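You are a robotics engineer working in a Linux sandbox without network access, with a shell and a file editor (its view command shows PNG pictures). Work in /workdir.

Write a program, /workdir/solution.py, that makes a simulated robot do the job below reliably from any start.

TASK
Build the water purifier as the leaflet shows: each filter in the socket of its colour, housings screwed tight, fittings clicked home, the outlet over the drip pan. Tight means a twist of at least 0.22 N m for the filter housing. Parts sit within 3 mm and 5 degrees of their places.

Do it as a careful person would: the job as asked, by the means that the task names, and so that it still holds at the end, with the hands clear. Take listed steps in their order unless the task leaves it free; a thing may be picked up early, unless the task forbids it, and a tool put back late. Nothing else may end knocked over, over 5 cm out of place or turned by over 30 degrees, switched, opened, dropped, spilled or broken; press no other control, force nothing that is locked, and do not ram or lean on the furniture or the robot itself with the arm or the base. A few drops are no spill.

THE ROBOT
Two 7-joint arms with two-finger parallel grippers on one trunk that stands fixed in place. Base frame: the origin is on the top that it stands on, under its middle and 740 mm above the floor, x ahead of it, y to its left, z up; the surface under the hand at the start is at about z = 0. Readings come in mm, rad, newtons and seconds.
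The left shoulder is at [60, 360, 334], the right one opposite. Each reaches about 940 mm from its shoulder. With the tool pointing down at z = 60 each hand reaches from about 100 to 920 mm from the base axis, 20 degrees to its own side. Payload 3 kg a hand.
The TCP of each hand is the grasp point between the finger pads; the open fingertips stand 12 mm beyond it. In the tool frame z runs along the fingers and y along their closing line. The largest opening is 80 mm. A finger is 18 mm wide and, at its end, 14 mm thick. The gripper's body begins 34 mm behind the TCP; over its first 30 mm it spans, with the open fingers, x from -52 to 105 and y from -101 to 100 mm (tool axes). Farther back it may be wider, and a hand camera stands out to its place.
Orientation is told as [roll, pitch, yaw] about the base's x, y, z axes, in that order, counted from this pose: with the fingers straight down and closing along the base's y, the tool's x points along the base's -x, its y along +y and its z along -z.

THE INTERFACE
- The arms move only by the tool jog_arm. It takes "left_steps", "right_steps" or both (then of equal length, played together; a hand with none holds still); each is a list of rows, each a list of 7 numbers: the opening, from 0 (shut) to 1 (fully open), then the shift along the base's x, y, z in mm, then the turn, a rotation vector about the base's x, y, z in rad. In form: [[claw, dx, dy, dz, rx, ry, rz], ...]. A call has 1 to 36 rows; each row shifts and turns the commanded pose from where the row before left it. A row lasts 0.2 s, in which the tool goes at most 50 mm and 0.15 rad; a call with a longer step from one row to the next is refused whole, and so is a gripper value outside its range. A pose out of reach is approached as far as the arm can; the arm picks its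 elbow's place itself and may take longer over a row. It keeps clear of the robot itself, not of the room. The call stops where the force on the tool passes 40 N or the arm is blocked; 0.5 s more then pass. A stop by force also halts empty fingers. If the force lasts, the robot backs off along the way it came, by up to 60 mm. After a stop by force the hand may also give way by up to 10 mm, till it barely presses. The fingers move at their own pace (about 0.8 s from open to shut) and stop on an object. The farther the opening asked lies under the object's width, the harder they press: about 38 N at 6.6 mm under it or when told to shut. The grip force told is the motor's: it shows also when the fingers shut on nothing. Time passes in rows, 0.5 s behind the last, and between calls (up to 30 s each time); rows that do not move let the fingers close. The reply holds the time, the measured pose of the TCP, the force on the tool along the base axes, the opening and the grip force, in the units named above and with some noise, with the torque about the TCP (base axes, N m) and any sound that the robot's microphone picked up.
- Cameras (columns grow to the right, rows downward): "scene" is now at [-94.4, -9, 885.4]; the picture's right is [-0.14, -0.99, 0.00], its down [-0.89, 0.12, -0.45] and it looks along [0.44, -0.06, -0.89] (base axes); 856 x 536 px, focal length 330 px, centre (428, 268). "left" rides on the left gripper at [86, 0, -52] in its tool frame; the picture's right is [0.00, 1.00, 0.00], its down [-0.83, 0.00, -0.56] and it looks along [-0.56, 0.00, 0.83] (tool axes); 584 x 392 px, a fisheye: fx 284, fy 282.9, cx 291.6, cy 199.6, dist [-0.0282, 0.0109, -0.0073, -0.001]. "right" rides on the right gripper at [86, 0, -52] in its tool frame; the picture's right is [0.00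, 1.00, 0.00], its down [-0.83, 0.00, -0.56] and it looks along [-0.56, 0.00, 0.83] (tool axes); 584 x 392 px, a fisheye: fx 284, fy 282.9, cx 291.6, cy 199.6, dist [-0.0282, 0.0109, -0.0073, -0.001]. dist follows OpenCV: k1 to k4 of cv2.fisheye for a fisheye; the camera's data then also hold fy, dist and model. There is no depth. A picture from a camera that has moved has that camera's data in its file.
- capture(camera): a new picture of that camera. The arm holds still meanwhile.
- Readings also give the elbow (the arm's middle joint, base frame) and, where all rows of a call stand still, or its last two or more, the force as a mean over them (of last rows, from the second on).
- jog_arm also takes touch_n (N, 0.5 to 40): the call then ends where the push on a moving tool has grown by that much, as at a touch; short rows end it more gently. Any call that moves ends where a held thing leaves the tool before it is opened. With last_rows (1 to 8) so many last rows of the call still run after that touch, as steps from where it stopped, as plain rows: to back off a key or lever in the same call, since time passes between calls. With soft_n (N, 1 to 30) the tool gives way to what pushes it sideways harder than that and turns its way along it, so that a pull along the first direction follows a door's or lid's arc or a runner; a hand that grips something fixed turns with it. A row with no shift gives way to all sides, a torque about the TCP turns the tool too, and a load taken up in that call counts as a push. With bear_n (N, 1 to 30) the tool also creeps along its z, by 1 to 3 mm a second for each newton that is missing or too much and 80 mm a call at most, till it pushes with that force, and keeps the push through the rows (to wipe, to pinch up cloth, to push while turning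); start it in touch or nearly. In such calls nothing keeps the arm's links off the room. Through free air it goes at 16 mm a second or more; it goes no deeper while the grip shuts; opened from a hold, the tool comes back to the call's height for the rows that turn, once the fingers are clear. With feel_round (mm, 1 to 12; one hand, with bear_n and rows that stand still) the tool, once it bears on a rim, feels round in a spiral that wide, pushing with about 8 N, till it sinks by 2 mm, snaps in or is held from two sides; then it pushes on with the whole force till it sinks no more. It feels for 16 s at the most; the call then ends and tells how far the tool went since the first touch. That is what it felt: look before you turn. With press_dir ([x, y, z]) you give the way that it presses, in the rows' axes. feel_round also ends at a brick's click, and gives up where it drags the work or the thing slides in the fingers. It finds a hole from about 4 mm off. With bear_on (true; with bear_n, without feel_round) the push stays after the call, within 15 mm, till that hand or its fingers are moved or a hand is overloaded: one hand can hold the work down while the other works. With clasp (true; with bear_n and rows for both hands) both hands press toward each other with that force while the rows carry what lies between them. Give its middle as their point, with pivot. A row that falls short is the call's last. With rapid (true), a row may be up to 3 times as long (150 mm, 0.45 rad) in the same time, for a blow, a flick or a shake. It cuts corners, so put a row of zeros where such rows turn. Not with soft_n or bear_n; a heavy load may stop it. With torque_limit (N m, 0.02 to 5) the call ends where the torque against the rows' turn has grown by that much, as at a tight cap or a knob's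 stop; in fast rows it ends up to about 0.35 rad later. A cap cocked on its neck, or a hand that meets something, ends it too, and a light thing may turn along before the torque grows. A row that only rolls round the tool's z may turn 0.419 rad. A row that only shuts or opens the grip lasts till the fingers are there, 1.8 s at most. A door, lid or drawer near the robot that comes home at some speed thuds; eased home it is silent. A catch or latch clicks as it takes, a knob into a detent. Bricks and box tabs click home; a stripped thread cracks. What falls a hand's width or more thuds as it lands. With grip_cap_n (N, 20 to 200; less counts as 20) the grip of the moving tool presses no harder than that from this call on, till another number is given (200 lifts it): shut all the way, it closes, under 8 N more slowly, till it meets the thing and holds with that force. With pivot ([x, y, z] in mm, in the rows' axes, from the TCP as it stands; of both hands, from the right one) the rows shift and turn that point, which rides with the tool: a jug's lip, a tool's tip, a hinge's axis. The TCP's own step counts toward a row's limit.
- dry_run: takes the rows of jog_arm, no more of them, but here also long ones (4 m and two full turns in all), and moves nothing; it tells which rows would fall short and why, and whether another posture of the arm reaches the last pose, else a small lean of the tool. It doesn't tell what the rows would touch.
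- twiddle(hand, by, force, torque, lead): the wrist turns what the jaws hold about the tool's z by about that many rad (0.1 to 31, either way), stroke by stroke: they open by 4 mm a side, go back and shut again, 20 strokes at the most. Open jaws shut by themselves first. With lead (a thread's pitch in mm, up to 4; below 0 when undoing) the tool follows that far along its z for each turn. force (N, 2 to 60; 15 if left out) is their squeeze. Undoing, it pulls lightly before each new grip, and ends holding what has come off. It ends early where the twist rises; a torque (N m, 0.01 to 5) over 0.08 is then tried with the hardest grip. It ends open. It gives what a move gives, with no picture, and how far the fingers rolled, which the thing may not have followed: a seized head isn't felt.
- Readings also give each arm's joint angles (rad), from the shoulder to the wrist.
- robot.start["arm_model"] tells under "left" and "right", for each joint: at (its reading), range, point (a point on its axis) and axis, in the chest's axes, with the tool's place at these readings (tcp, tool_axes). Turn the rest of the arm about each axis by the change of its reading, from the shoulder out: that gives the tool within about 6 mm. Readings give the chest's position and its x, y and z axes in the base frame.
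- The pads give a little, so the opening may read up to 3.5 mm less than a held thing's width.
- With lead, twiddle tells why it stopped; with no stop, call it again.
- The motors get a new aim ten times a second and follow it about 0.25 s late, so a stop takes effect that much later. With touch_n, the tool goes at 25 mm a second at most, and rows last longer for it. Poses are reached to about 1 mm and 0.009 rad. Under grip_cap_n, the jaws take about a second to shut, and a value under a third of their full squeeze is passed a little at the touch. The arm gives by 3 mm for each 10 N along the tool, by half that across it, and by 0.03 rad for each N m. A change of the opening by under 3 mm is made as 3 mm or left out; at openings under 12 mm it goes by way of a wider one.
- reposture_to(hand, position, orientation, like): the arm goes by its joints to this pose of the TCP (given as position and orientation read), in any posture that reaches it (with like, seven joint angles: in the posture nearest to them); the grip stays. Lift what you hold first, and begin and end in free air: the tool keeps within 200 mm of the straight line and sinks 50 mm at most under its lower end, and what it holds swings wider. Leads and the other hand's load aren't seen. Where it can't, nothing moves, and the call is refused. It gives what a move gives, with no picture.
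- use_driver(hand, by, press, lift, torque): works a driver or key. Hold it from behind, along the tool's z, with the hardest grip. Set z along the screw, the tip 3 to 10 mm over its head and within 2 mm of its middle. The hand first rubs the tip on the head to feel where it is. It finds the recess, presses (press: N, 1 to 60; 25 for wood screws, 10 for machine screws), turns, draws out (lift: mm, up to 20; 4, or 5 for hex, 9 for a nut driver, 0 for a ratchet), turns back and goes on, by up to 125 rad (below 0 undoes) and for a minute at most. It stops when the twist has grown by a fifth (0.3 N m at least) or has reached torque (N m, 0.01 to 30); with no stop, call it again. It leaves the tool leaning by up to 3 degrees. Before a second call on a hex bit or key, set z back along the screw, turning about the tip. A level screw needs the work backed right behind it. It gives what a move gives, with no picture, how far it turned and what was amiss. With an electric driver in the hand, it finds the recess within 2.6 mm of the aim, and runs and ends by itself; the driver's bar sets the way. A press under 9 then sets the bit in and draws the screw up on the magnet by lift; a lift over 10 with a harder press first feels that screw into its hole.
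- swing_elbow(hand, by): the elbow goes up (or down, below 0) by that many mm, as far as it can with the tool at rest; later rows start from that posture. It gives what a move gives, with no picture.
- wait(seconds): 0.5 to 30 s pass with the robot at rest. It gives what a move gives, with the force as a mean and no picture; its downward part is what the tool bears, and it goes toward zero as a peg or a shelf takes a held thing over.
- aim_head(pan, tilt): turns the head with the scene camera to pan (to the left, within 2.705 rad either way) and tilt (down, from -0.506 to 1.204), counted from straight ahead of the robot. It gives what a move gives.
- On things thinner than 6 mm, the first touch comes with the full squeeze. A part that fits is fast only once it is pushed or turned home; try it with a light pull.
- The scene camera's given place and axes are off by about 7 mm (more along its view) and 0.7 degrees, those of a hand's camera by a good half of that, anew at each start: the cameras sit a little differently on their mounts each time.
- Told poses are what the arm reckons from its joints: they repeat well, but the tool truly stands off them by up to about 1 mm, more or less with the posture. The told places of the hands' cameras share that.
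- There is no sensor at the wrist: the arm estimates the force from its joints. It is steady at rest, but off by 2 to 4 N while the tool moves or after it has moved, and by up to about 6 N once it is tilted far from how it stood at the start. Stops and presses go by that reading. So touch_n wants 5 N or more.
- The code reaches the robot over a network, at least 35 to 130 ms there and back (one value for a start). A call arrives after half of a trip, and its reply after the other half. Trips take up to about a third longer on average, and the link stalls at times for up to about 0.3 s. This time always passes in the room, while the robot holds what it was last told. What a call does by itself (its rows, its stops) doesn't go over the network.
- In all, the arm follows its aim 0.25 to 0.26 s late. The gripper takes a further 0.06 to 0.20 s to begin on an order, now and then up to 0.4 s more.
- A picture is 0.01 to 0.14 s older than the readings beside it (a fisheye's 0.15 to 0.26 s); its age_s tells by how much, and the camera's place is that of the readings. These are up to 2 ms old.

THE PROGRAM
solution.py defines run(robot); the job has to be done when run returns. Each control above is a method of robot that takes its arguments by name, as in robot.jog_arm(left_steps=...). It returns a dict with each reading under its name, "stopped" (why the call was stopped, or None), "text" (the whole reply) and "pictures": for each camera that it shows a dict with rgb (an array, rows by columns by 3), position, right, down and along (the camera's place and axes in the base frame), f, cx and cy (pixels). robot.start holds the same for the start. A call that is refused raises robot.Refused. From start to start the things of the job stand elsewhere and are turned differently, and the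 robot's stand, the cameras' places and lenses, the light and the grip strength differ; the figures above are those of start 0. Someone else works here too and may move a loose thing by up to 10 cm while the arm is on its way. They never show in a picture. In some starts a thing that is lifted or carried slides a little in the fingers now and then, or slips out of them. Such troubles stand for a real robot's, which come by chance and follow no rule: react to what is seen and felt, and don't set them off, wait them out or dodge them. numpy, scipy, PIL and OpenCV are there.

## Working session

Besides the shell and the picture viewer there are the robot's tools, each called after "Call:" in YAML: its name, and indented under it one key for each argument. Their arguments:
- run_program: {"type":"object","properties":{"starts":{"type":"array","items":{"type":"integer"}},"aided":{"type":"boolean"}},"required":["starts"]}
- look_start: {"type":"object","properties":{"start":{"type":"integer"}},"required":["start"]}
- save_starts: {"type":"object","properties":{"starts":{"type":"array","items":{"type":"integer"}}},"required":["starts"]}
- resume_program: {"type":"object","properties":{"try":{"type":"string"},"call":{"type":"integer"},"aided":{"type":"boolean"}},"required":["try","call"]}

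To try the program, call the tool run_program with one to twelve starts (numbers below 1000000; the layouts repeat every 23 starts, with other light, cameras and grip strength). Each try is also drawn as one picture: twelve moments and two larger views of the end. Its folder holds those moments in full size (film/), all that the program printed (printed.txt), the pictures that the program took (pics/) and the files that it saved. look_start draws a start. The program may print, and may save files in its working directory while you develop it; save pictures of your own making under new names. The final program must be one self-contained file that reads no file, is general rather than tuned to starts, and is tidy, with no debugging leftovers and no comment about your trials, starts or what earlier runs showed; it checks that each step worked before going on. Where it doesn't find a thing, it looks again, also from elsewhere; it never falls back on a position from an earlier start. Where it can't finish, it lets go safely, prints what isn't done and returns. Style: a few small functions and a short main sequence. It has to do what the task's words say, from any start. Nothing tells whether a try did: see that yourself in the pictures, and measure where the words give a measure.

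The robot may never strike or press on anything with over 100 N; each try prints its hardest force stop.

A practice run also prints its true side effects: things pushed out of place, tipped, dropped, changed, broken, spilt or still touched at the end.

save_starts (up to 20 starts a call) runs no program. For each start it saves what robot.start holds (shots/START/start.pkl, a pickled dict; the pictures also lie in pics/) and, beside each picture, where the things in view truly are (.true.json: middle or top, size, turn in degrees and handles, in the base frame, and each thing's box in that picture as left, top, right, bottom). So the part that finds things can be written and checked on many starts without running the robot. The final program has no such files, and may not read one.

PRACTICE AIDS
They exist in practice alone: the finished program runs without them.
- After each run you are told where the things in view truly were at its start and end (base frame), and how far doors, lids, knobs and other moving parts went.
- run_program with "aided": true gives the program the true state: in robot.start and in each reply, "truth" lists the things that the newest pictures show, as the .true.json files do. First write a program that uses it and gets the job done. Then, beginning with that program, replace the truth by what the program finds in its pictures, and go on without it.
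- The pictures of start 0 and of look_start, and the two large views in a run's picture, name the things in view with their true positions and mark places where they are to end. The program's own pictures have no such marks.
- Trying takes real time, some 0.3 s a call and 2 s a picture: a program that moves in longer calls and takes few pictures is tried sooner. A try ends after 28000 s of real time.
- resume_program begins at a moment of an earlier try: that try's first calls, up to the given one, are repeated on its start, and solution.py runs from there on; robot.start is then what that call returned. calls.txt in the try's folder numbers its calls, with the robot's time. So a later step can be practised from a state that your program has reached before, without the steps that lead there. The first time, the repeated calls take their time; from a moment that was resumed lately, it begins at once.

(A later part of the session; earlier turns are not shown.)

```bash
cd /workdir; sed -n 1215,1660p solution.py
```

```text
def find_table(view):
    """The middle of the table top, where a rectangle of its size covers the most wood."""
    x, y = np.meshgrid(np.arange(-250, 1000, 5.), np.arange(-1400, 1400, 5.), indexing='ij')
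    uv = view.project(np.stack([x, y, 0 * x], -1))
    r, g, b = np.moveaxis(sample(view.rgb, uv), -1, 0)
    votes = sample(view.open, uv, cv2.INTER_NEAREST) * (((r > 1.3 * g) & (g > 1.2 * b)) - .3)
    score = cv2.boxFilter(votes, -1, TABLE[::-1] // 5, borderType=cv2.BORDER_CONSTANT)
    best = score > score.max() - .002
    return np.array([x[best].mean(), y[best].mean(), 0])


def walls(middle):
    """Bounds behind the table and at both its ends."""
    x, y = TABLE / 2
    shape = [box(WHITE, low, high, step=5000) for low, high in (
        ((x + 20, -2000, -700), (x + 300, 2000, 1500)), ((-1500, y + 20, -700), (1500, y + 300, 1500)),
        ((-1500, -y - 400, -700), (1500, -y - 150, 1500)))]
    return Thing(shape, frame(middle), 15)


def look_from(cell, tools, sides=MIRROR):
    """Takes a hand to the easiest of these poses, the other one out of its way, and takes a picture."""
    choices = []
    for arm in cell.arms:
        if arm.side in sides:
            costs, q = rate(arm.side, arm.clutter(), tools, arm.in_hand(), hover=0)
            costs += .15 * ((q - arm.joints) ** 2).sum(1)
            choices.append((costs.min(), q[costs.argmin()], arm))
    cost, q, arm = min(choices, key=lambda choice: choice[0])
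    if np.isfinite(cost):
        with contextlib.suppress(NoWay):
            cell.use(arm, q)
            return cell.look(arm.side)


@contextlib.contextmanager
def unknown_space(cell, shape):
    """Keeps the arms out of a space in which unseen things may stand."""
    cell.bounds.append(thing := Thing(shape, np.eye(4), 10))
    try:
        yield
    finally:
        cell.bounds.remove(thing)


def unknown_table(cell):
    return unknown_space(cell, [box(WOOD, (-100, -1200, 0), (900, 1200, 110), step=5000),
                                box(WOOD, (560, -1200, 0), (900, 1200, 290), step=5000)])


def get_ready(cell):
    """Parks the arms and finds the table."""
    for arm in cell.arms:
        x, _, z = arm.tool[:3, 3]
        arm.jog(shift(min(0, 560 - x), 0, max(0, 450 - z)) @ arm.tool, step=40)
    with unknown_table(cell):
        for arm in cell.arms:
            arm.travel(PARKED)
    cell.call('aim_head', pan=0, tilt=1.15)
    cell.middle = find_table(cell.look('scene'))
    cell.bounds.append(walls(cell.middle))


def survey(cell, scatter=0):
    """Pictures of the whole table from above; with scatter, from other places each time."""
    views, random = [], np.random.default_rng()
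    for k, y in enumerate(np.linspace(-560, 560, 5)):
        for x in (-190, 130)[::(-1) ** k]:
            spot = cell.middle + (x, y, 0) + random.uniform(-scatter, scatter, 3) * (1, 1, 0)
            views.append(look_from(cell, viewpoints(spot, 440, [0, .2, -.2]), ['left' if spot[1] > 0 else 'right']))
    return [view for view in views if view]


def base_matches(cell, views, yaws, count):
    chart = Chart(views, cell.fixtures, cell.middle[:2] - TABLE / 2, cell.middle[:2] + TABLE / 2, (20, 38, 56), 8.)
    return chart.matches(BASE, np.eye(4), 215, yaws, count)


def find_base(cell, views):
    matches = base_matches(cell, views, np.arange(0, 2 * np.pi, .05), 1)
    if not matches or matches[0][0] < .45:
        raise Trouble('the purifier base is not to be seen')
    cell.move_base(matches[0][1])


def circle_base(cell):
    """Pictures of the base from several sides, with either hand."""
    views = []
    for arm in sorted(cell.arms, key=lambda arm: -norm(arm.joints - PARKED)):
        for k, spins in enumerate(np.array([[8, 7, 6, 5], [2, 3, 1, 4], [22, 21, 23, 20], [16, 17, 18, 19]])):
            tools = viewpoints(cell.base.middle + (0, 0, TOP), (270, 230)[k % 2], (0, .25, .5))
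            views.append(look_from(cell, tools.reshape(24, -1, 4, 4)[spins].reshape(-1, 4, 4), [arm.side]))
    return [view for view in views if view]


def calibrate(cell, views):
    """Fits the base's pose and the hand cameras' seats on their mounts to pictures of the base."""
    base = cell.base
    for widths, slack in (((7, 6, 5, 4, 3), .01), ((3, 2, 2, 1.5), .1), ((1.5, 1, 1), .1)):
        unknowns = [(base, (20, 20, .1, .0005, .0005, .1), frame(base.middle))]
        unknowns += [(cell.cameras[side], (4, 4, 6, .008, .008, .008), None) for side in MIRROR]
        unknowns += [(view, np.repeat([slack, slack / 1000], 3), None) for view in views]
        fit(sights := [Sight(view, base, cell.fixtures) for view in views], unknowns, widths)
    if np.percentile([sight.support for sight in sights], 25) < .4:
        raise Trouble('the pictures do not agree on the place of the base')


def find_leaflet(cell, views):
    chart = Chart(views, cell.things(), cell.middle[:2] + (0, -400), cell.middle[:2] + (380, 400), (6, 20), 10.)
    matches = chart.matches(LEAFLET, np.eye(4), 250, np.arange(-.5, .5, .03) - QUARTER, 6)
    guesses = [Thing(LEAFLET, pose, 6) for _, pose in matches]
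    support = [settle(guess, nearest_views(views, guess.middle, 4), cell.things(), widths=(10, 8, 6, 4, 3, 2, 1.5))
               for guess in guesses]
    if max(support, default=0) < .4:
        raise Trouble('the leaflet is not to be seen')
    cell.leaflet.pose = guesses[np.argmax(support)].pose


def filter_seats(cell, views):
    """For each filter, the seat of the socket that has its colour."""
    rims = (cell.base.pose @ np.array(SEATS)[:, None] @ ALL_ROUND @ shift(20.8, 0, RIM - TOP))[..., :3, 3]
    spots = [(view, view.project(rims)) for view in views]
    looks = sum((likeness(sample(view.rgb, uv)) * sample(view.open, uv)[..., None]).mean(1) for view, uv in spots)
    colours = [colour for _, colour in SOCKETS.values()]
    return [SEATS[k] for k in max(itertools.permutations(range(4)), key=lambda order: looks[order, colours].sum())]


def take_stock(cell, scatter):
    """Finds the base, the leaflet and the parts; returns the seats of the filters."""
    cell.base.pose = cell.leaflet.pose = None
    for camera in cell.cameras.values():
        camera.mount = np.eye(4)
    with unknown_table(cell):
        views = survey(cell, scatter)
        find_base(cell, views)
        close = circle_base(cell)
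    calibrate(cell, close + nearest_views(views, cell.base.middle, 6))
    find_leaflet(cell, views + close)
    recognise(views + close, cell.things(), cell.parts,
              cell.middle[:2] - TABLE / 2 + 20, cell.middle[:2] + TABLE / 2 - 20)
    return filter_seats(cell, close)


def look_round(cell):
    """Takes stock of the table, again from other places if need be; returns the seats of the filters."""
    get_ready(cell)
    for scatter in (0, 60):
        with contextlib.suppress(Trouble):
            return take_stock(cell, scatter)
    return take_stock(cell, 60)


# ---------------------------------------------------------------- looking again

WIDE = (8, 6, 4, 3, 2, 1.5, 1)


def look_at(cell, point, distance=300):
    """Pictures of a place from four sides, with the hands kept over whatever may stand on the table."""
    arm = cell.active
    if (low := (carry(arm.tool, arm.in_hand()) @ (0, 0, 1, -1)).min()) < 120:
        arm.jog(shift(z=140 - low) @ arm.tool, step=30)
    with unknown_space(cell, [box(WOOD, (-100, -1200, 0), (900, 1200, 115), step=5000)]):
        views = [look_from(cell, side) for side in viewpoints(point, distance, (-.45, -.65)).reshape(4, -1, 4, 4)]
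        if sum(map(bool, views)) < 3:
            views += [look_from(cell, side) for side in viewpoints(point, 380, (.3, 0, -.3)).reshape(3, -1, 4, 4)]
    return [view for view in views if view]


def has_left(cell, part, views):
    """Whether pictures with a good view of a part's place fail to show it. Several close ones also refit its pose."""
    others = cell.things(part) + [arm.load for arm in cell.arms if arm.load]
    shown = [view for view in nearest_views(views, part.middle, 4)
             if norm(ray := view.pose[:3, 3] - part.middle) < min(600, 3 * ray[2])
             and Sight(view, part, others).clear > .6]
    if not shown:
        return False
    guess = Thing(part.shape, part.pose, 0, part.kind)
    support = settle(guess, shown, others, (3, 3, .15, .001, .001, .05), (3, 2, 1.5, 1, 1))
    if len(shown) < 3 or astray(part):
        return support < .27
    if support > .6 and norm(shown[2].pose[:3, 3] - part.middle) < 450:
        part.pose = guess.pose
    return support < .42


def recheck(cell, views):
    for part in cell.loose():
        if part.pose is not None and has_left(cell, part, views):
            cell.lose(part)


def adopt(cell, guess):
    part = next(part for part in cell.lost() if part.kind is guess.kind)
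    part.pose = guess.pose
    for seat in SEATS if part.kind is GASKET else ():
        if norm((part.middle - apply(cell.base.pose @ seat, GASKET.middle[None])) * (1, 1, .7)) < 4.5:
            part.seat, part.pose = seat, cell.base.pose @ seat


def identify(cell, place):
    """Looks closely at a place and takes note of the lost parts that it plainly shows; returns the next best guess."""
    views = look_at(cell, place, 240)
    recheck(cell, views)
    while cell.lost() and (found := guesses(cell, views, place[:2] - 120, place[:2] + 120, 3, 20)):
        if found[0][0] < .85:
            return found[:1]
        adopt(cell, found[0][1])
    return []


def refind(cell, part):
    """Looks how a part has come to lie."""
    lead = len(cell.leads)
    cell.lose(part)
    identify(cell, cell.leads[lead])
    if part.pose is None:
        raise Trouble(f'the {part.kind.name} is not where it was left')
    del cell.leads[lead]


def sweep(cell, views, spot, reach):
    """Places where pictures of a wide area may show the lost parts, the likeliest first."""
    recheck(cell, views)
    low, high = cell.middle[:2] - TABLE / 2, cell.middle[:2] + TABLE / 2
    found = guesses(cell, views, np.maximum(low, spot[:2] - reach), np.minimum(high, spot[:2] + reach), 5, 30)
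    found.sort(key=lambda pair: .3 * sum(norm(pair[1].middle - place) < 70 for place in cell.searched) - pair[0])
    return [guess.middle for _, guess in found]


def search(cell, spot):
    """Finds the base and the lost parts: at the leads, then round a spot, then all over the table."""
    views, doubtful, places = refind_base(cell), [], []
    recheck(cell, views)

    def visit(targets, count):
        for place in targets:
            if count and (cell.lost() or not places) and all(norm((place - other)[:2]) > 60 for other in places):
                count -= 1
                places.append(place)
                doubtful.extend(identify(cell, place))

    visit(cell.leads, 8)
    if cell.lost():
        views += look_at(cell, spot, 360)
        visit(sweep(cell, views, spot, 330), len(cell.lost()) + 1)
    if cell.lost():
        with unknown_table(cell):
            views += survey(cell, 60)
        visit(sweep(cell, views, spot, 2000), len(cell.lost()) + 2)
    cell.leads, cell.searched = [], cell.searched + places if cell.lost() else []
    for merit, guess in sorted(doubtful, key=lambda pair: -pair[0]):
        wanted = any(part.kind is guess.kind for part in cell.lost())
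        if merit > .5 and wanted and not overlaps(guess, cell.things(cell.base)):
            adopt(cell, guess)


def sight_base(cell, views, pose):
    """The base as pictures show it near a pose, and what share of its outline they bear out."""
    guess = Thing(BASE, pose, 0)
    others = [Thing(part.shape, pose @ inv(cell.base.pose) @ part.pose, 2)
              for part in cell.parts if part.seat is not None]
    others += cell.fixtures + [part for part in cell.loose() if part.pose is not None]
    return guess, settle(guess, views, others, (6, 6, .15, .001, .001, .03), WIDE)


def refind_base(cell):
    """Measures the base's pose anew, since it may slide or be moved; returns the pictures."""
    views, before = look_at(cell, cell.base.middle + (0, 0, TOP)), cell.base.pose
    guess, support = sight_base(cell, views, before)
    if support < .5:
        yaws = np.arctan2(before[1, 0], before[0, 0]) + np.arange(-.8, .8, .04)
        poses = [before] + [pose for _, pose in base_matches(cell, views, yaws, 4)]
        guess, support = max((sight_base(cell, views, pose) for pose in poses), key=lambda pair: pair[1])
    if support < .4:
        raise Trouble('the purifier base is not to be seen')
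    cell.move_base(guess.pose)
    return views


def base_stays(cell, views):
    guess, support = sight_base(cell, views, cell.base.pose)
    corners = np.array([(-150, 0, TOP), (150, 0, TOP)])
    return support > .5 and norm(apply(guess.pose, corners) - apply(cell.base.pose, corners), axis=1).max() < 1.6


# ---------------------------------------------------------------- choosing grasps

DETOUR = 9


class Holds:
    """For each arm and grasp, the cheapest of several poses at which to hold a part, with its cost and posture.

    Askew, the wide open hand comes down at an angle to the part, which the fingers then turn into line."""

    def __init__(self, cell, kind, poses, things, hover=HOVER, play=PLAY, askew=False, spare=False):
        grasps = kind.grasps[:None if spare else kind.usual]
        self.hover, self.openings = hover, np.minimum(80, kind.widths[:len(grasps)] + play)
        poses = poses[:, None] + 0 * grasps
        if askew:
            pivots = frame((poses @ grasps)[..., :3, 3])
            poses = np.concatenate([pivots @ turn(2, angle) @ inv(pivots) @ poses for angle in (-.5, -.3, .3, .5)])
        tools = (poses @ grasps).reshape(-1, 4, 4)
        hands = np.tile([hand_balls(opening) for opening in self.openings], (len(poses), 1, 1))
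        costs, q = zip(*(rate(arm.side, arm.clutter(things), tools, hands, hover) for arm in cell.arms))
        costs = np.reshape(costs + 2 * (1 + tools[:, 2, 2]) + 3 * askew, (2, len(poses), -1))
        best, each = costs.argmin(1), np.arange(len(grasps))
        self.costs, self.poses = costs.min(1), poses[best, each]
        self.q = np.reshape(q, (2, len(poses), -1, 7))[[[0], [1]], best, each]

    def shun(self, failed):
        """Makes the holds that have failed dearer; returns the lowest cost."""
        for side, grasp in failed:
            self.costs[:, grasp:grasp + 1] += 2
            self.costs[side, grasp:grasp + 1] += 1.5
        return self.costs.min()


def pickups(cell, part, extra=(), spare=False):
    """The holds for taking a part up; in a tight spot, with more poses, a shorter way and less play."""
    kind, things = part.kind, [*cell.things(part), Thing(part.shape, part.pose, 1), *extra]
    finer = turn(2, np.arange(72) * np.pi / 36) if len(kind.alike) > 2 and not spare else kind.alike
    ways, found = [(kind.alike, things, HOVER), (finer, things, 45, 9)], []
    if kind is not JUMPER and not upright(part.pose):
        ways.append((kind.alike, things, 45, 80, True))
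    for turns, *way in ways:
        found.append(Holds(cell, kind, part.pose @ turns, *way, spare=spare))
        if found[-1].shun(part.failed) < DETOUR:
            break
    if spare and all(np.isinf(holds.costs).all() for holds in found):
        found = [Holds(cell, kind, part.pose @ finer,
                       [Thing(t.shape, t.pose, t.doubt / 4) for t in things], 45, 6, spare=True)]
        found[0].shun(part.failed)
    return min(found, key=lambda holds: holds.costs.min())


def releases(kind, held, width):
    """Tool poses that stand a held part on the table at the origin, and the angle by which each is off a rest."""
    ups = (kind.rests[:, None] @ kind.alike @ inv(held))[..., 2, :3].reshape(-1, 3)
    rolls, tilts = np.radians([*itertools.product(range(-30, 31, 10), range(-90, 91, 6))]).T
    rolls, tilts = np.r_[rolls, np.arcsin(ups[:, 1].clip(-1, 1))], np.r_[tilts, np.arctan2(ups[:, 0], -ups[:, 2])]
    tools = turn(0, rolls) @ turn(1, tilts) @ DOWN
    lowest = apply(tools @ held, kind.balls[:, :3])[..., 2].min(1)
    tools = frame(-np.c_[apply(tools @ held, kind.middle[None])[:, 0, :2], lowest]) @ tools
    clear = (carry(tools, hand_balls(min(80, width + PLAY))) @ (0, 0, 1, -1)).min(1) > 1.8
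    return tools, np.where(clear, np.arccos((tools[:, 2, :3] @ ups.T).max(1).clip(-1, 1)), np.inf)


def towers(cell):
    """The housings as they will stand on the base."""
    return [Thing(HOUSING.shape, cell.base.pose @ seat @ shift(z=8), 2) for seat in SEATS]


def free_spots(cell, part, count=4):
    """Places on the table with much room round them."""
    spots = np.array([*itertools.product(range(220, 561, 20), cell.middle[1] + np.arange(-600, 601, 20), [15.])])
    room = np.min([distance(thing.shape, thing.pose, spots) for thing in cell.things(part) + cell.bounds[1:]]
                  + [norm(spots - lead, axis=1) - 100 for lead in cell.leads], 0)
    merit = np.where(room > 45, np.minimum(room, 150) - norm(spots[:, :2] - (380, 0), axis=1) / 12, -np.inf)
    found = []
    while len(found) < count and np.isfinite(merit.max()):
        found.append(spots[merit.argmax()] * (1, 1, 0))
        merit[norm(spots - found[-1], axis=1) < 150] = -np.inf
    return found


def stopovers(cell, part):
    """Where a part can be set down for a new grasp: the holds for setting it down and for taking it up again."""
    kind, things, found = part.kind, cell.things(part) + towers(cell), []
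    for spot, rest in itertools.product(free_spots(cell, part), kind.rests):
        for yaw in ALL_ROUND[:24 // len(kind.alike) if upright(rest) else 24:3]:
            poses = frame(spot) @ yaw @ centred(kind, rest) @ kind.alike
            if Clutter(things).room(carry(poses[0], kind.balls)).min() > 3.9:
                up = down = Holds(cell, kind, poses, things)
                if upright(rest) and len(kind.leans) > 1:
                    down = Holds(cell, kind, (poses[:, None] @ kind.leans).reshape(-1, 4, 4), things)
                down.costs += 0 if upright(rest) else 1
                found.append((down, up))
    return found


def choose(cell, part, start, home):
    """Given the holds for a part at its start and at its home: the hold to take, and the holds at its next goal."""
    goals, ways = [home], home.costs[None]
    if np.isfinite(start.costs).any() and (start.costs + home.costs).min() > DETOUR:
        stops = stopovers(cell, part)
        goals += [down for down, _ in stops]
        for _ in range(2):
            ways = np.array([home.costs] + [down.costs + DETOUR + (up.costs + ways.min(0)).min() for down, up in stops])
    total = start.costs + ways
    if np.isinf(total.min()):
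        raise Blocked(f'no way to move the {part.kind.name}', part)
    goal, *hold = np.unravel_index(total.argmin(), total.shape)
    return tuple(hold), goals[goal]


def choose_spot(arm):
    """Where a hand best sets its load aside: the load's pose and the arm's posture."""
    cell, part = arm.cell, arm.load
    tools, leans = releases(part.kind, arm.held, part.kind.widths[arm.hold[1]])
    costs = 12 * leans + 2 * tools[:, 2, 2]
    best, things = np.argsort(costs)[:8], cell.things() + towers(cell)
    tools = (frame(free_spots(cell, part))[:, None, None] @ ALL_ROUND[:, None] @ tools[best]).reshape(-1, 4, 4)
    more, q = rate(arm.side, arm.clutter(things), tools, hand_balls(min(80, arm.gap + PLAY)))
    room = Clutter(things).room(carry(tools @ arm.held, part.kind.balls)).min(1)
    costs = np.resize(costs[best], len(more)) + more + 5 * (4 - room)
    if np.isinf(costs.min()):
        raise Trouble(f'no place to set down the {part.kind.name}')
    return tools[costs.argmin()] @ arm.held, q[costs.argmin()]


# ---------------------------------------------------------------- handling parts

def hover_over(arm, tool, q, height):
    arm.cell.use(arm, follow(arm.side, q, shift(z=height) @ tool)[0])


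def approach(cell, tools, opening, hover, part, extra=lambda q: 0):
    """Brings the hand that is best placed for it over one of these poses at a part; returns the arm and which pose."""
    rated = [rate(arm.side, arm.clutter(cell.things(part)), tools, hand_balls(opening), hover) for arm in cell.arms]
    costs = [cost + extra(q) + np.minimum(cost, 5).mean() + .2 * (arm is not cell.active)
             for arm, (cost, q) in zip(cell.arms, rated)]
    side, k = np.unravel_index(np.argmin(costs), np.shape(costs))
    if np.isinf(costs[side][k]):
        raise Blocked(f'no hand can reach the {part.kind.name}', part)
    arm = cell.arms[side]
    arm.grip(opening, grip_cap_n=FIRM)
    hover_over(arm, tools[k], rated[side][1][k], hover)
    return arm, k


def check_neighbours(cell, view, point, *but):
    for part in cell.loose():
        if part in cell.things(*but) and norm(part.middle - point) < 200 and has_left(cell, part, [view]):
            cell.lose(part)
            raise Trouble(f'the {part.kind.name} has been moved')


def sight_part(cell, part, view):
    """Measures a part's pose anew from close by; tells how that differs from the pose that was planned for."""
    before, reverse = part.pose, frame(part.middle) @ HALF_TURN[1] @ frame(-part.middle)
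    poses = [before] if upright(before) or astray(part) else [before, reverse @ before]
    guesses = [Thing(part.shape, pose, 0, part.kind) for pose in poses]
    support = [settle(guess, [view], cell.things(part), widths=WIDE) - .08 * k for k, guess in enumerate(guesses)]
```

```bash
cd /workdir; sed -n 1660,2130p solution.py
```

```text
    support = [settle(guess, [view], cell.things(part), widths=WIDE) - .08 * k for k, guess in enumerate(guesses)]
    if max(support) > .4:
        part.pose = guesses[np.argmax(support)].pose
    if max(support) <= (.2 if astray(part) else .4) or norm(part.pose[:3, 3] - before[:3, 3]) > 8:
        cell.lose(part)
        raise Trouble(f'the {part.kind.name} is not where it was')
    return part.pose @ inv(before)


def take(cell, part, hold, start):
    """Looks at a part from above, grips it and lifts it; returns the arm."""
    arm, kind = cell.arms[hold[0]], part.kind
    grasp, width = kind.grasps[hold[1]], kind.widths[hold[1]]
    part.failed.append(hold)
    arm.grip(start.openings[hold[1]])
    hover_over(arm, start.poses[hold] @ grasp, start.q[hold], start.hover)
    view = cell.look(arm.side)
    pose = sight_part(cell, part, view) @ start.poses[hold]
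    check_neighbours(cell, view, part.middle, part)
    arm.sink(shift(z=min(start.hover, 27 + part.middle[2] * 2 - (pose @ grasp)[2, 3])) @ pose @ grasp)
    arm.sink(pose @ grasp)
    arm.grip(0, grip_cap_n=kind.squeeze)
    if not max(width - 4, 1) < arm.gap < width + 4:
        cell.lose(part)
        raise Trouble(f'the fingers did not close on the {kind.name}')
    arm.load, arm.held, arm.hold = part, inv(arm.tool) @ pose, hold
    if kind is GASKET and hold[1] < kind.usual:
        arm.held = inv(grasp)
    arm.jog(shift(z=start.hover) @ arm.tool, step=25)
    part.failed.clear()
    return arm


def watch_load(arm, view):
    """Follows a load that has slid in the fingers; along the line of sight only where the picture is very plain."""
    part, grip = arm.load, arm.tool @ turn(1, np.arctan2(*-EYE[[0, 2], 3]))
    part.pose = arm.tool @ arm.held

    def fitted(spreads, widths=(10, 7, 5, 3, 2, 1.5, 1), aside=0, skew=0):
        guess = Thing(part.shape, grip @ nudge([aside, 0, 0, 0, 0, skew]) @ inv(grip) @ part.pose, 0, part.kind)
        return settle(guess, [view], [], spreads, widths, grip), guess

    support, guess = fitted((4, .3, 4, .02, .1, .05))
    if support < .75:
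        steady = fitted((1, 1, .03, .001, .001, .001), (3, 2, 1.5, 1))[0]
        spreads = (4, .3, .03, .003, .1 if norm(arm.held[:3, 3]) > 35 else .001, .1)
        fits = [fitted(spreads, aside=aside, skew=skew) for aside in (0, -7, 7)
                for skew in (0, -.2, .2) if steady < .45]
        support, guess = max([(max(steady + .12, .45), part)] + fits, key=lambda pair: pair[0])
    foot = (inv(grip) @ (guess.pose - part.pose))[:3, 3]
    slid = norm(foot * (1, 1, .4)) > part.kind.blur or norm(rotvec(guess.pose @ inv(part.pose))) > .09
    if slid:
        arm.held = inv(arm.tool) @ guess.pose


def withdraw(arm):
    """Takes the hand off its work by the way that leaves most room."""
    back, up = -arm.tool[:3, 2], np.array([0, 0, 1.])
    ways = np.array([60 * up, 45 * up + 25 * back, 20 * up + 50 * back, 60 * back])
    paths = frame(ways[:, None] * np.linspace(.1, 1, 10)[:, None]) @ arm.tool
    room = arm.clutter(now=True).room(carry(paths, hand_balls(arm.gap))).min(-1)
    reached = follow(arm.side, np.tile(arm.joints, (len(ways), 1)), paths[:, -1])[1]
    arm.jog(paths[np.argmax(np.minimum(room, 1.5).sum(1) + 5 * reached + ways[:, 2] / 200), -1], step=15)


def let_go(arm, pose):
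    """Opens the fingers, leaving the load at a pose, and withdraws."""
    part, arm.load, part.pose = arm.load, None, pose
    arm.grip(min(80, part.kind.widths[arm.hold[1]] + PLAY))
    withdraw(arm)


def lower(arm, goal, step=3):
    """Lowers the load toward a pose till it touches, and a little farther if it does not."""
    arm.jog(shift(z=-6) @ goal @ inv(arm.held), step=step, touch_n=6)


def set_down(arm, goal, q):
    """Sets the load down on the table and looks where it has come to rest."""
    cell, part = arm.cell, arm.load
    hover_over(arm, goal @ inv(arm.held), q, HOVER)
    arm.reach(shift(z=25) @ goal @ inv(arm.held))
    view = cell.look(arm.side)
    watch_load(arm, view)
    check_neighbours(cell, view, goal[:3, 3])
    arm.go(shift(z=15) @ goal @ inv(arm.held), touch_n=8)
    lower(arm, goal)
    rested, level = as_rested(part.kind, goal)
    let_go(arm, rested if level else goal)
    if level:
        sight_part(cell, part, cell.look(arm.side))
    else:
        refind(cell, part)


def shelve(cell, part):
    """Takes a part to a free spot by any grasp, and turns it toward one of its usual ways to rest."""
    kind, start = part.kind, pickups(cell, part, spare=True)
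    costs = start.costs.copy()
    for k in np.flatnonzero(np.isfinite(costs).any(0)):
        costs[:, k] += 12 * releases(kind, inv(kind.grasps[k]), kind.widths[k])[1].min() + (k >= kind.usual)
    if np.isinf(costs.min()) or len(part.failed) > 2:
        raise Blocked(f'no way to move the {kind.name}', part)
    arm = take(cell, part, np.unravel_index(costs.argmin(), costs.shape), start)
    set_down(arm, *choose_spot(arm))


def ways_out(cell, part):
    """Level shifts that bring a part into the open, and a cost for each."""
    ways, things = 45 * ALL_ROUND[:, :3, 0], cell.things(part)
    paths = carry(frame(ways[:, None] * [[.3], [.6], [1]] + (0, 0, 3)) @ part.pose, part.kind.balls * (1, 1, 1, 0))
    clutter = Clutter([Thing(thing.shape, thing.pose, 1) for thing in things])
    hindered = -clutter.room(paths).clip(None, 0).min(-1).sum(-1)
    room = np.min([distance(thing.shape, thing.pose, part.middle + ways + (0, 0, 35)) for thing in things], 0)
    brink = (np.abs(part.middle + ways - cell.middle)[:, :2] - TABLE / 2 + 150).max(1).clip(0)
    costs = .4 * hindered + (brink - room) / 6
    return ways[np.argsort(costs)[:8]], np.sort(costs)[:8]


def drag(cell, part):
    """Draws a part that no grasp gets at into the open, with closed fingertips pressed on its top."""
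    points, hand = apply(part.pose, part.kind.points), hand_balls(0)
    tops = np.random.default_rng().choice(points[points[:, 2] > points[:, 2].max() - 3], 12)
    tools = (frame(tops)[:, None, None] @ ALL_ROUND[:, None]
             @ low_grasps(0, 0, (0, -15, 15, -30, 30, 50))).reshape(-1, 4, 4)
    ways, costs = ways_out(cell, part)
    clutter = cell.active.clutter(cell.things(part))
    room = np.array([[clutter.room(carry(frame(way * k) @ tools, hand)).min(1) for k in (.3, .6, 1)] for way in ways])
    costs = np.where(room.min(1) > .5, costs[:, None], np.inf)
    extra = costs.min(0) + norm(tools[:, :2, 3] - part.middle[:2], axis=1) / 10 + 2 * tools[:, 2, 2]
    arm, k = approach(cell, tools, 0, 60, part, lambda q: extra)
    way = ways[costs[:, k].argmin()]
    arm.reach(shift(z=15) @ tools[k])
    arm.jog(shift(z=-8) @ tools[k], step=2, touch_n=5)
    arm.press(6)
    arm.jog(frame(way) @ arm.tool, step=2.5, touch_n=12)
    withdraw(arm)
    part.failed.clear()
    refind(cell, part)


# ---------------------------------------------------------------- putting parts in

TIGHT = .55
TAPS = frame(np.r_[1.4 * ALL_ROUND[[0, 12, 4, 16, 8, 20], :3, 0], 3.3 * ALL_ROUND[[3, 15, 9, 21, 0, 12, 6, 18], :3, 0]])


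def height(arm, goal):
    return (arm.tool @ arm.held - goal)[2, 3]


def slip_on(arm, goal, slack):
    """Lowers a gasket round its socket till the fingertips all but meet the rim."""
    for z in (2.5, -1.2):
        arm.reach(shift(z=z) @ goal @ inv(arm.held))


def free_gasket(cell, gasket):
    """Presses on the high side of a gasket that is wedged on its socket, and draws it off the rim and down."""
    high = frame((cell.base.pose @ gasket.seat)[:3, 3], rot(2, np.arctan2(*-gasket.pose[1::-1, 2])))
    tools = high @ shift(27, 0, 54) @ HALF_TURN @ DOWN
    arm, k = approach(cell, tools, 0, 30, gasket)
    arm.reach(tools[k])
    down, out = np.r_[-high[:3, 2], 0, 0, 0], np.r_[high[:3, 0], 0, 0, 0]
    arm.play([down] * 15 + [out] * 6, touch_n=22)
    lag = round(np.clip(33 - (inv(high) @ arm.tool)[0, 3], 0, 3))
    arm.play([out] * lag + [down] * 3, touch_n=12)
    arm.play([down] * 8, touch_n=5)
    arm.jog(shift(z=70) @ arm.tool)


def slide_in(arm, goal, slack):
    """Lowers a part into its seat; on a rim, it presses and tries a little to each side while the grip is steady."""
    def on_rim():
        return slack < height(arm, goal) < slack + 10 and abs(arm.gap - gap) < .6

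    gap = arm.gap
    lower(arm, goal)
    for aside in TAPS:
        if on_rim():
            arm.press(9)
        if on_rim():
            arm.jog(shift(z=5) @ arm.tool)
            arm.jog(shift(z=height(arm, goal)) @ aside @ goal @ inv(arm.held))
            lower(arm, aside @ goal)
    if not -9 < height(arm, goal) < slack + 1.5:
        raise Trouble(f'the {arm.load.kind.name} does not go into its seat')


def push_in(arm, goal, slack):
    """Pushes a filter into its socket till it sinks no more."""
    slide_in(arm, goal, slack)
    for force in (9, 18, 22, 22, 25, 25):
        before = height(arm, goal)
        arm.press(force)
        if force > 18 and before - height(arm, goal) < .5:
            break
    if height(arm, goal) > slack / 2:
        raise Trouble(f'the {arm.load.kind.name} does not go home')


def click_in(arm, goal, slack):
    """Pushes a fitting onto its pegs, harder and harder, till it is heard to click."""
    arm.cell.heard = ''
    slide_in(arm, goal, slack)
    arm.grip(0, grip_cap_n=FIRM)
    for force in (20, 26, 31, 36):
        if 'snap' not in arm.cell.heard:
            arm.shove(force)
    if 'snap' not in arm.cell.heard:
        raise Trouble(f'the {arm.load.kind.name} does not click')


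def screw_tight(cell, step):
    """Grips a housing's cap from above and turns it down its thread till the twist rises."""
    housing = step.part
    tools = housing.pose @ ALL_ROUND @ grasp(0, 0, 94)
    arm, k = approach(cell, tools, 72, 45, housing, lambda q: .5 * (q[:, 6] + .8) ** 2)
    arm.reach(shift(z=25) @ tools[k])
    arm.go(tools[k], touch_n=8)
    for _ in range(3):
        reply = cell.call('twiddle', hand=arm.side, by=10, force=30, torque=TIGHT, lead=4)
        step.rolled += float(re.search(r'fingers rolled: (\S+)', reply['text'])[1])
        step.tight = step.rolled > 14 and 'twist' in (reply['stopped'] or '')
        housing.seat = step.seat @ shift(z=step.stop * max(0, 1 - step.rolled / 15))
        housing.pose = cell.base.pose @ housing.seat
        if step.tight or step.rolled > 19:
            break
    arm.jog(shift(z=50) @ arm.tool)
    if not step.tight:
        raise Trouble('the housing does not screw tight')


def seems_moved(cell, view, goal):
    """Whether a picture that looks down on the base fails to show it in its place."""
    whole, support = sight_base(cell, [view], cell.base.pose)
    moved = norm(whole.pose @ inv(cell.base.pose) @ goal - goal)
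    return view.pose[2, 3] > TOP + 70 and whole.seen > 20 and (support < .3 or moved > 6)


def sight_seat(arm, view, goal):
    """Corrects a pose on the base by where the picture shows the sockets and pegs round it."""
    cell, near = arm.cell, goal[:3, 3]
    shape = [solid for solid in BASE[2:] if norm((cell.base.pose @ solid.at)[:3, 3] - near) < 125]
    guesses = [Thing(shape, shift(*start) @ cell.base.pose, 0) for start in ((0, 0), (3, 0), (-3, 0), (0, 3), (0, -3))]
    support = [settle(guess, [view], cell.things(cell.base) + [arm.load], (3, 3, .3, .001, .001, .005),
                      (12, 9, 6, 4, 3, 2, 1.5, 1), frame(near)) for guess in guesses]
    seen = guesses[np.argmax(support)].pose @ inv(cell.base.pose) @ goal
    return seen if max(support) > .4 and norm((seen - goal)[:3, 3]) < 3 else goal


def sits(cell, part, views):
    """Whether pictures show a part in its seat. A gasket that sticks on its socket is given that pose."""
    part.pose = cell.base.pose @ part.seat
    guess, others = Thing(part.shape, part.pose, 0, part.kind), cell.things(part)
    support = settle(guess, views, others, (1.5, 1.5, 1, .02, .02, .02), (4, 3, 2, 1.5, 1, 1))
    if part.kind is not GASKET:
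        return support > .33
    ways = shift(3.5, 0, 16.5) @ turn(1, .42), shift(0, 0, 12) @ turn(1, .15)
    stuck = [Thing(part.shape, part.pose @ T @ way, 0, GASKET) for T in ALL_ROUND[::3] for way in ways]
    supports = [settle(other, views, others, (2, 2, 2, .1, .1, .1), (7, 5, 4, 3, 2, 1.5, 1)) for other in stuck]
    if max(supports) > max(.45, support + .1) and stuck[np.argmax(supports)].pose[2, 3] > TOP + 5:
        part.pose = stuck[np.argmax(supports)].pose
        return False
    return support > .55 and norm((guess.middle - part.middle) * (1, 1, .5)) < 4


# ---------------------------------------------------------------- building

class Step:
    """A part's seat on the base and how it is put in. Counted up from the seat: entry is where the part meets the
    base, stop where the hand lets go of it, and slack how much higher it may seem to be once it has gone in.
    The hand leans by no more than lean, in degrees."""

    def __init__(self, name, kind, seat, put_in, entry, stop=0., slack=5., lean=180):
        self.name, self.kind, self.seat, self.put_in = name, kind, seat, put_in
        self.entry, self.stop, self.slack, self.lean = entry, stop, slack, np.radians(lean)
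        self.part, self.tried, self.doubted, self.rolled, self.tight = None, [], False, 0., kind is not HOUSING


def leaflet_steps(sockets):
    """The steps in the leaflet's order, given the seat of each filter."""
    return ([Step(f'gasket {k}', GASKET, seat, slip_on, 22, 20.5, lean=5) for k, seat in enumerate(SEATS, 1)]
            + [Step(kind.name, kind, seat, push_in, 22, slack=14) for kind, seat in zip(FILTERS, sockets)]
            + [Step(f'housing {k}', HOUSING, seat @ shift(z=8), slide_in, 88, 10, 2.5)
               for k, seat in enumerate(SEATS, 1)]
            + [Step(f'jumper {k}', JUMPER, seat, click_in, 9, lean=50) for k, seat in enumerate(JUMPER_SEATS, 1)]
            + [Step('gauge', GAUGE, GAUGE_SEAT, click_in, 9), Step('knob', KNOB, KNOB_SEAT, click_in, 9),
               Step('drip pan', PAN, PAN_SEAT, slide_in, 5, slack=2),
               Step('drip grid', GRID, PAN_SEAT @ shift(z=4), slide_in, 14, 3),
               Step('outlet', OUTLET, OUTLET_SEAT @ turn(2, -.018), click_in, 9)])


def make_room(cell, step):
    """Before a tall part goes in, moves the parts away that it would wall in."""
    seat = (cell.base.pose @ step.seat)[:3, 3]
    for part in cell.loose() if step.kind in (*FILTERS, HOUSING) else ():
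        if part in cell.things() and part.kind not in FILTERS and norm(part.middle - seat) < 220:
            if pickups(cell, part, towers(cell)).costs.min() > pickups(cell, part).costs.min() + 2.5:
                shelve(cell, part)


def fetch(cell, step):
    """Brings a part over its seat, by way of stopovers where it needs a new grasp; returns the arm and the pose."""
    kind, parts = step.kind, [part for part in cell.loose(step.kind) if part.pose is not None]
    if not parts:
        raise Trouble(f'no {kind.name} is to be seen')
    for _ in range(4):
        seats = cell.base.pose @ step.seat @ shift(z=step.stop) @ kind.alike
        home = Holds(cell, kind, seats, cell.things(*parts[:len(parts) == 1]), step.entry - step.stop + 45)
        home.shun(step.tried)
        home.costs[:, -kind.grasps[:kind.usual, 2, 2] < np.cos(step.lean)] = np.inf
        part, start = min(((part, pickups(cell, part)) for part in parts),
                          key=lambda pair: min((pair[1].costs + home.costs).min(), pair[1].costs.min() + 2 * DETOUR))
        hold, goal = choose(cell, part, start, home)
        arm, parts = take(cell, part, hold, start), [part]
        if goal is home:
            step.tried.append(hold)
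            hover_over(arm, home.poses[hold] @ inv(arm.held), home.q[hold], home.hover)
            return arm, home.poses[hold]
        set_down(arm, goal.poses[hold], goal.q[hold])
    raise Trouble(f'no good grasp of the {kind.name}')


def place(cell, step):
    """Fetches a part, lines it up with its seat by a picture of both, and puts it in."""
    arm, goal = fetch(cell, step)
    over = shift(z=step.entry - step.stop)
    arm.sink(shift(z=12) @ over @ goal @ inv(arm.held))
    view = cell.look(arm.side)
    watch_load(arm, view)
    if not step.doubted and seems_moved(cell, view, goal):
        step.doubted = True
        raise Trouble('the base has been moved')
    goal = sight_seat(arm, view, goal)
    arm.reach(shift(z=5) @ over @ goal @ inv(arm.held))
    step.put_in(arm, goal, step.slack)
    step.part, arm.load.seat = arm.load, step.seat @ shift(z=0 if step.tight else step.stop)
    step.part.doubt = 2
    let_go(arm, cell.base.pose @ step.part.seat)


def confirm(cell, step):
    """Looks whether the part sits and the base has stayed: from where the hand is, and if need be from all round."""
    part = step.part
    for pushes_left in (2, 1, 0):
        views = [cell.look(cell.active.side)]
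        if base_stays(cell, views) and sits(cell, part, views) or sits(cell, part, refind_base(cell)):
            return
        if not (pushes_left and part.kind is GASKET and part.pose[2, 3] > TOP + 5):
            break
        free_gasket(cell, part)
    part.seat, step.part = None, None
    cell.lose(part)
    raise Trouble(f'the {part.kind.name} does not sit in its place')


def tidy_up(cell):
    """Brings the parts that lie anyhow to rest on the table, the topmost first."""
    for _ in range(6):
        if strays := [part for part in cell.loose() if part.pose is not None and astray(part)]:
            shelve(cell, max(strays, key=lambda part: part.middle[2]))


def install(cell, step):
    seated = (part for part in cell.parts if part.kind is step.kind and part.seat is step.seat)
    step.part = step.part or next(seated, None)
    if step.part is None:
        tidy_up(cell)
        make_room(cell, step)
        place(cell, step)
    if not step.tight:
        screw_tight(cell, step)
    confirm(cell, step)


def unblock(cell, part):
    """Gets at a part: by a spare grasp, by moving a neighbour that is in the way, or by drawing it into the open."""
    def movable(thing):
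        return len(thing.failed) < 3 and np.isfinite(pickups(cell, thing, spare=True).costs).any()

    def hinders(other):
        pose, other.pose = other.pose, None
        freed, other.pose = part.seat is not None or movable(part), pose
        return freed

    if part.seat is None and movable(part):
        return shelve(cell, part)
    near = [other for other in cell.loose() if other in cell.things(part) and norm(other.middle - part.middle) < 200]
    near = [other for other in sorted(near, key=lambda other: norm(other.middle - part.middle))[:4] if movable(other)]
    if other := next(filter(hinders, near), None):
        return shelve(cell, other)
    if part.seat is None:
        try:
            drag(cell, part)
        except Blocked:
            if not near:
                raise
            shelve(cell, near[0])


def free_hand(arm):
    """Takes a hand off its work, and sets down what it holds."""
    if not arm.load:
        arm.grip(min(80, max(arm.opening, arm.gap + PLAY)))
        return withdraw(arm)
    arm.jog(shift(z=max(30, 130 - (arm.tool @ arm.held)[2, 3] + 30 * (arm.load.kind is HOUSING))) @ arm.tool)
    set_down(arm, *choose_spot(arm))


def recover(cell, trouble):
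    if isinstance(trouble, Blocked) and not cell.active.load:
        return unblock(cell, trouble.part)
    cell.leads.append(spot := cell.active.tool[:3, 3] * (1, 1, 0))
    free_hand(cell.active)
    search(cell, spot)


def carry_out(cell, step):
    """Does a step; after trouble it gets its bearings and tries again, several times."""
    trouble = None
    for _ in range(14):
        try:
            if trouble:
                recover(cell, trouble)
            return install(cell, step)
        except (Trouble, cell.robot.Refused) as caught:
            trouble = caught
            print(f'Trouble with the step "{step.name}": {trouble}.')
    raise trouble


def give_up(arm):
    """Empties a hand: at a free spot if it can, else by lowering its load till that rests."""
    with contextlib.suppress(Trouble):
        free_hand(arm)
    if arm.load:
        with contextlib.suppress(Trouble):
            arm.jog(shift(z=-arm.tool[2, 3]) @ arm.tool, touch_n=6)
            let_go(arm, arm.tool @ arm.held)


def run(robot):
    cell, steps = Cell(robot), leaflet_steps(SEATS)
    try:
        steps = leaflet_steps(look_round(cell))
        with contextlib.suppress(Trouble):
            if cell.lost():
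                search(cell, cell.base.middle)
        while steps:
            carry_out(cell, steps[0])
            steps.pop(0)
    except (Trouble, robot.Refused) as trouble:
        print(f'Stopped because {trouble}. Not done: {", ".join(step.name for step in steps)}.')
        give_up(cell.active)
    for arm in cell.arms:
        with contextlib.suppress(Trouble):
            arm.travel(PARKED)
```

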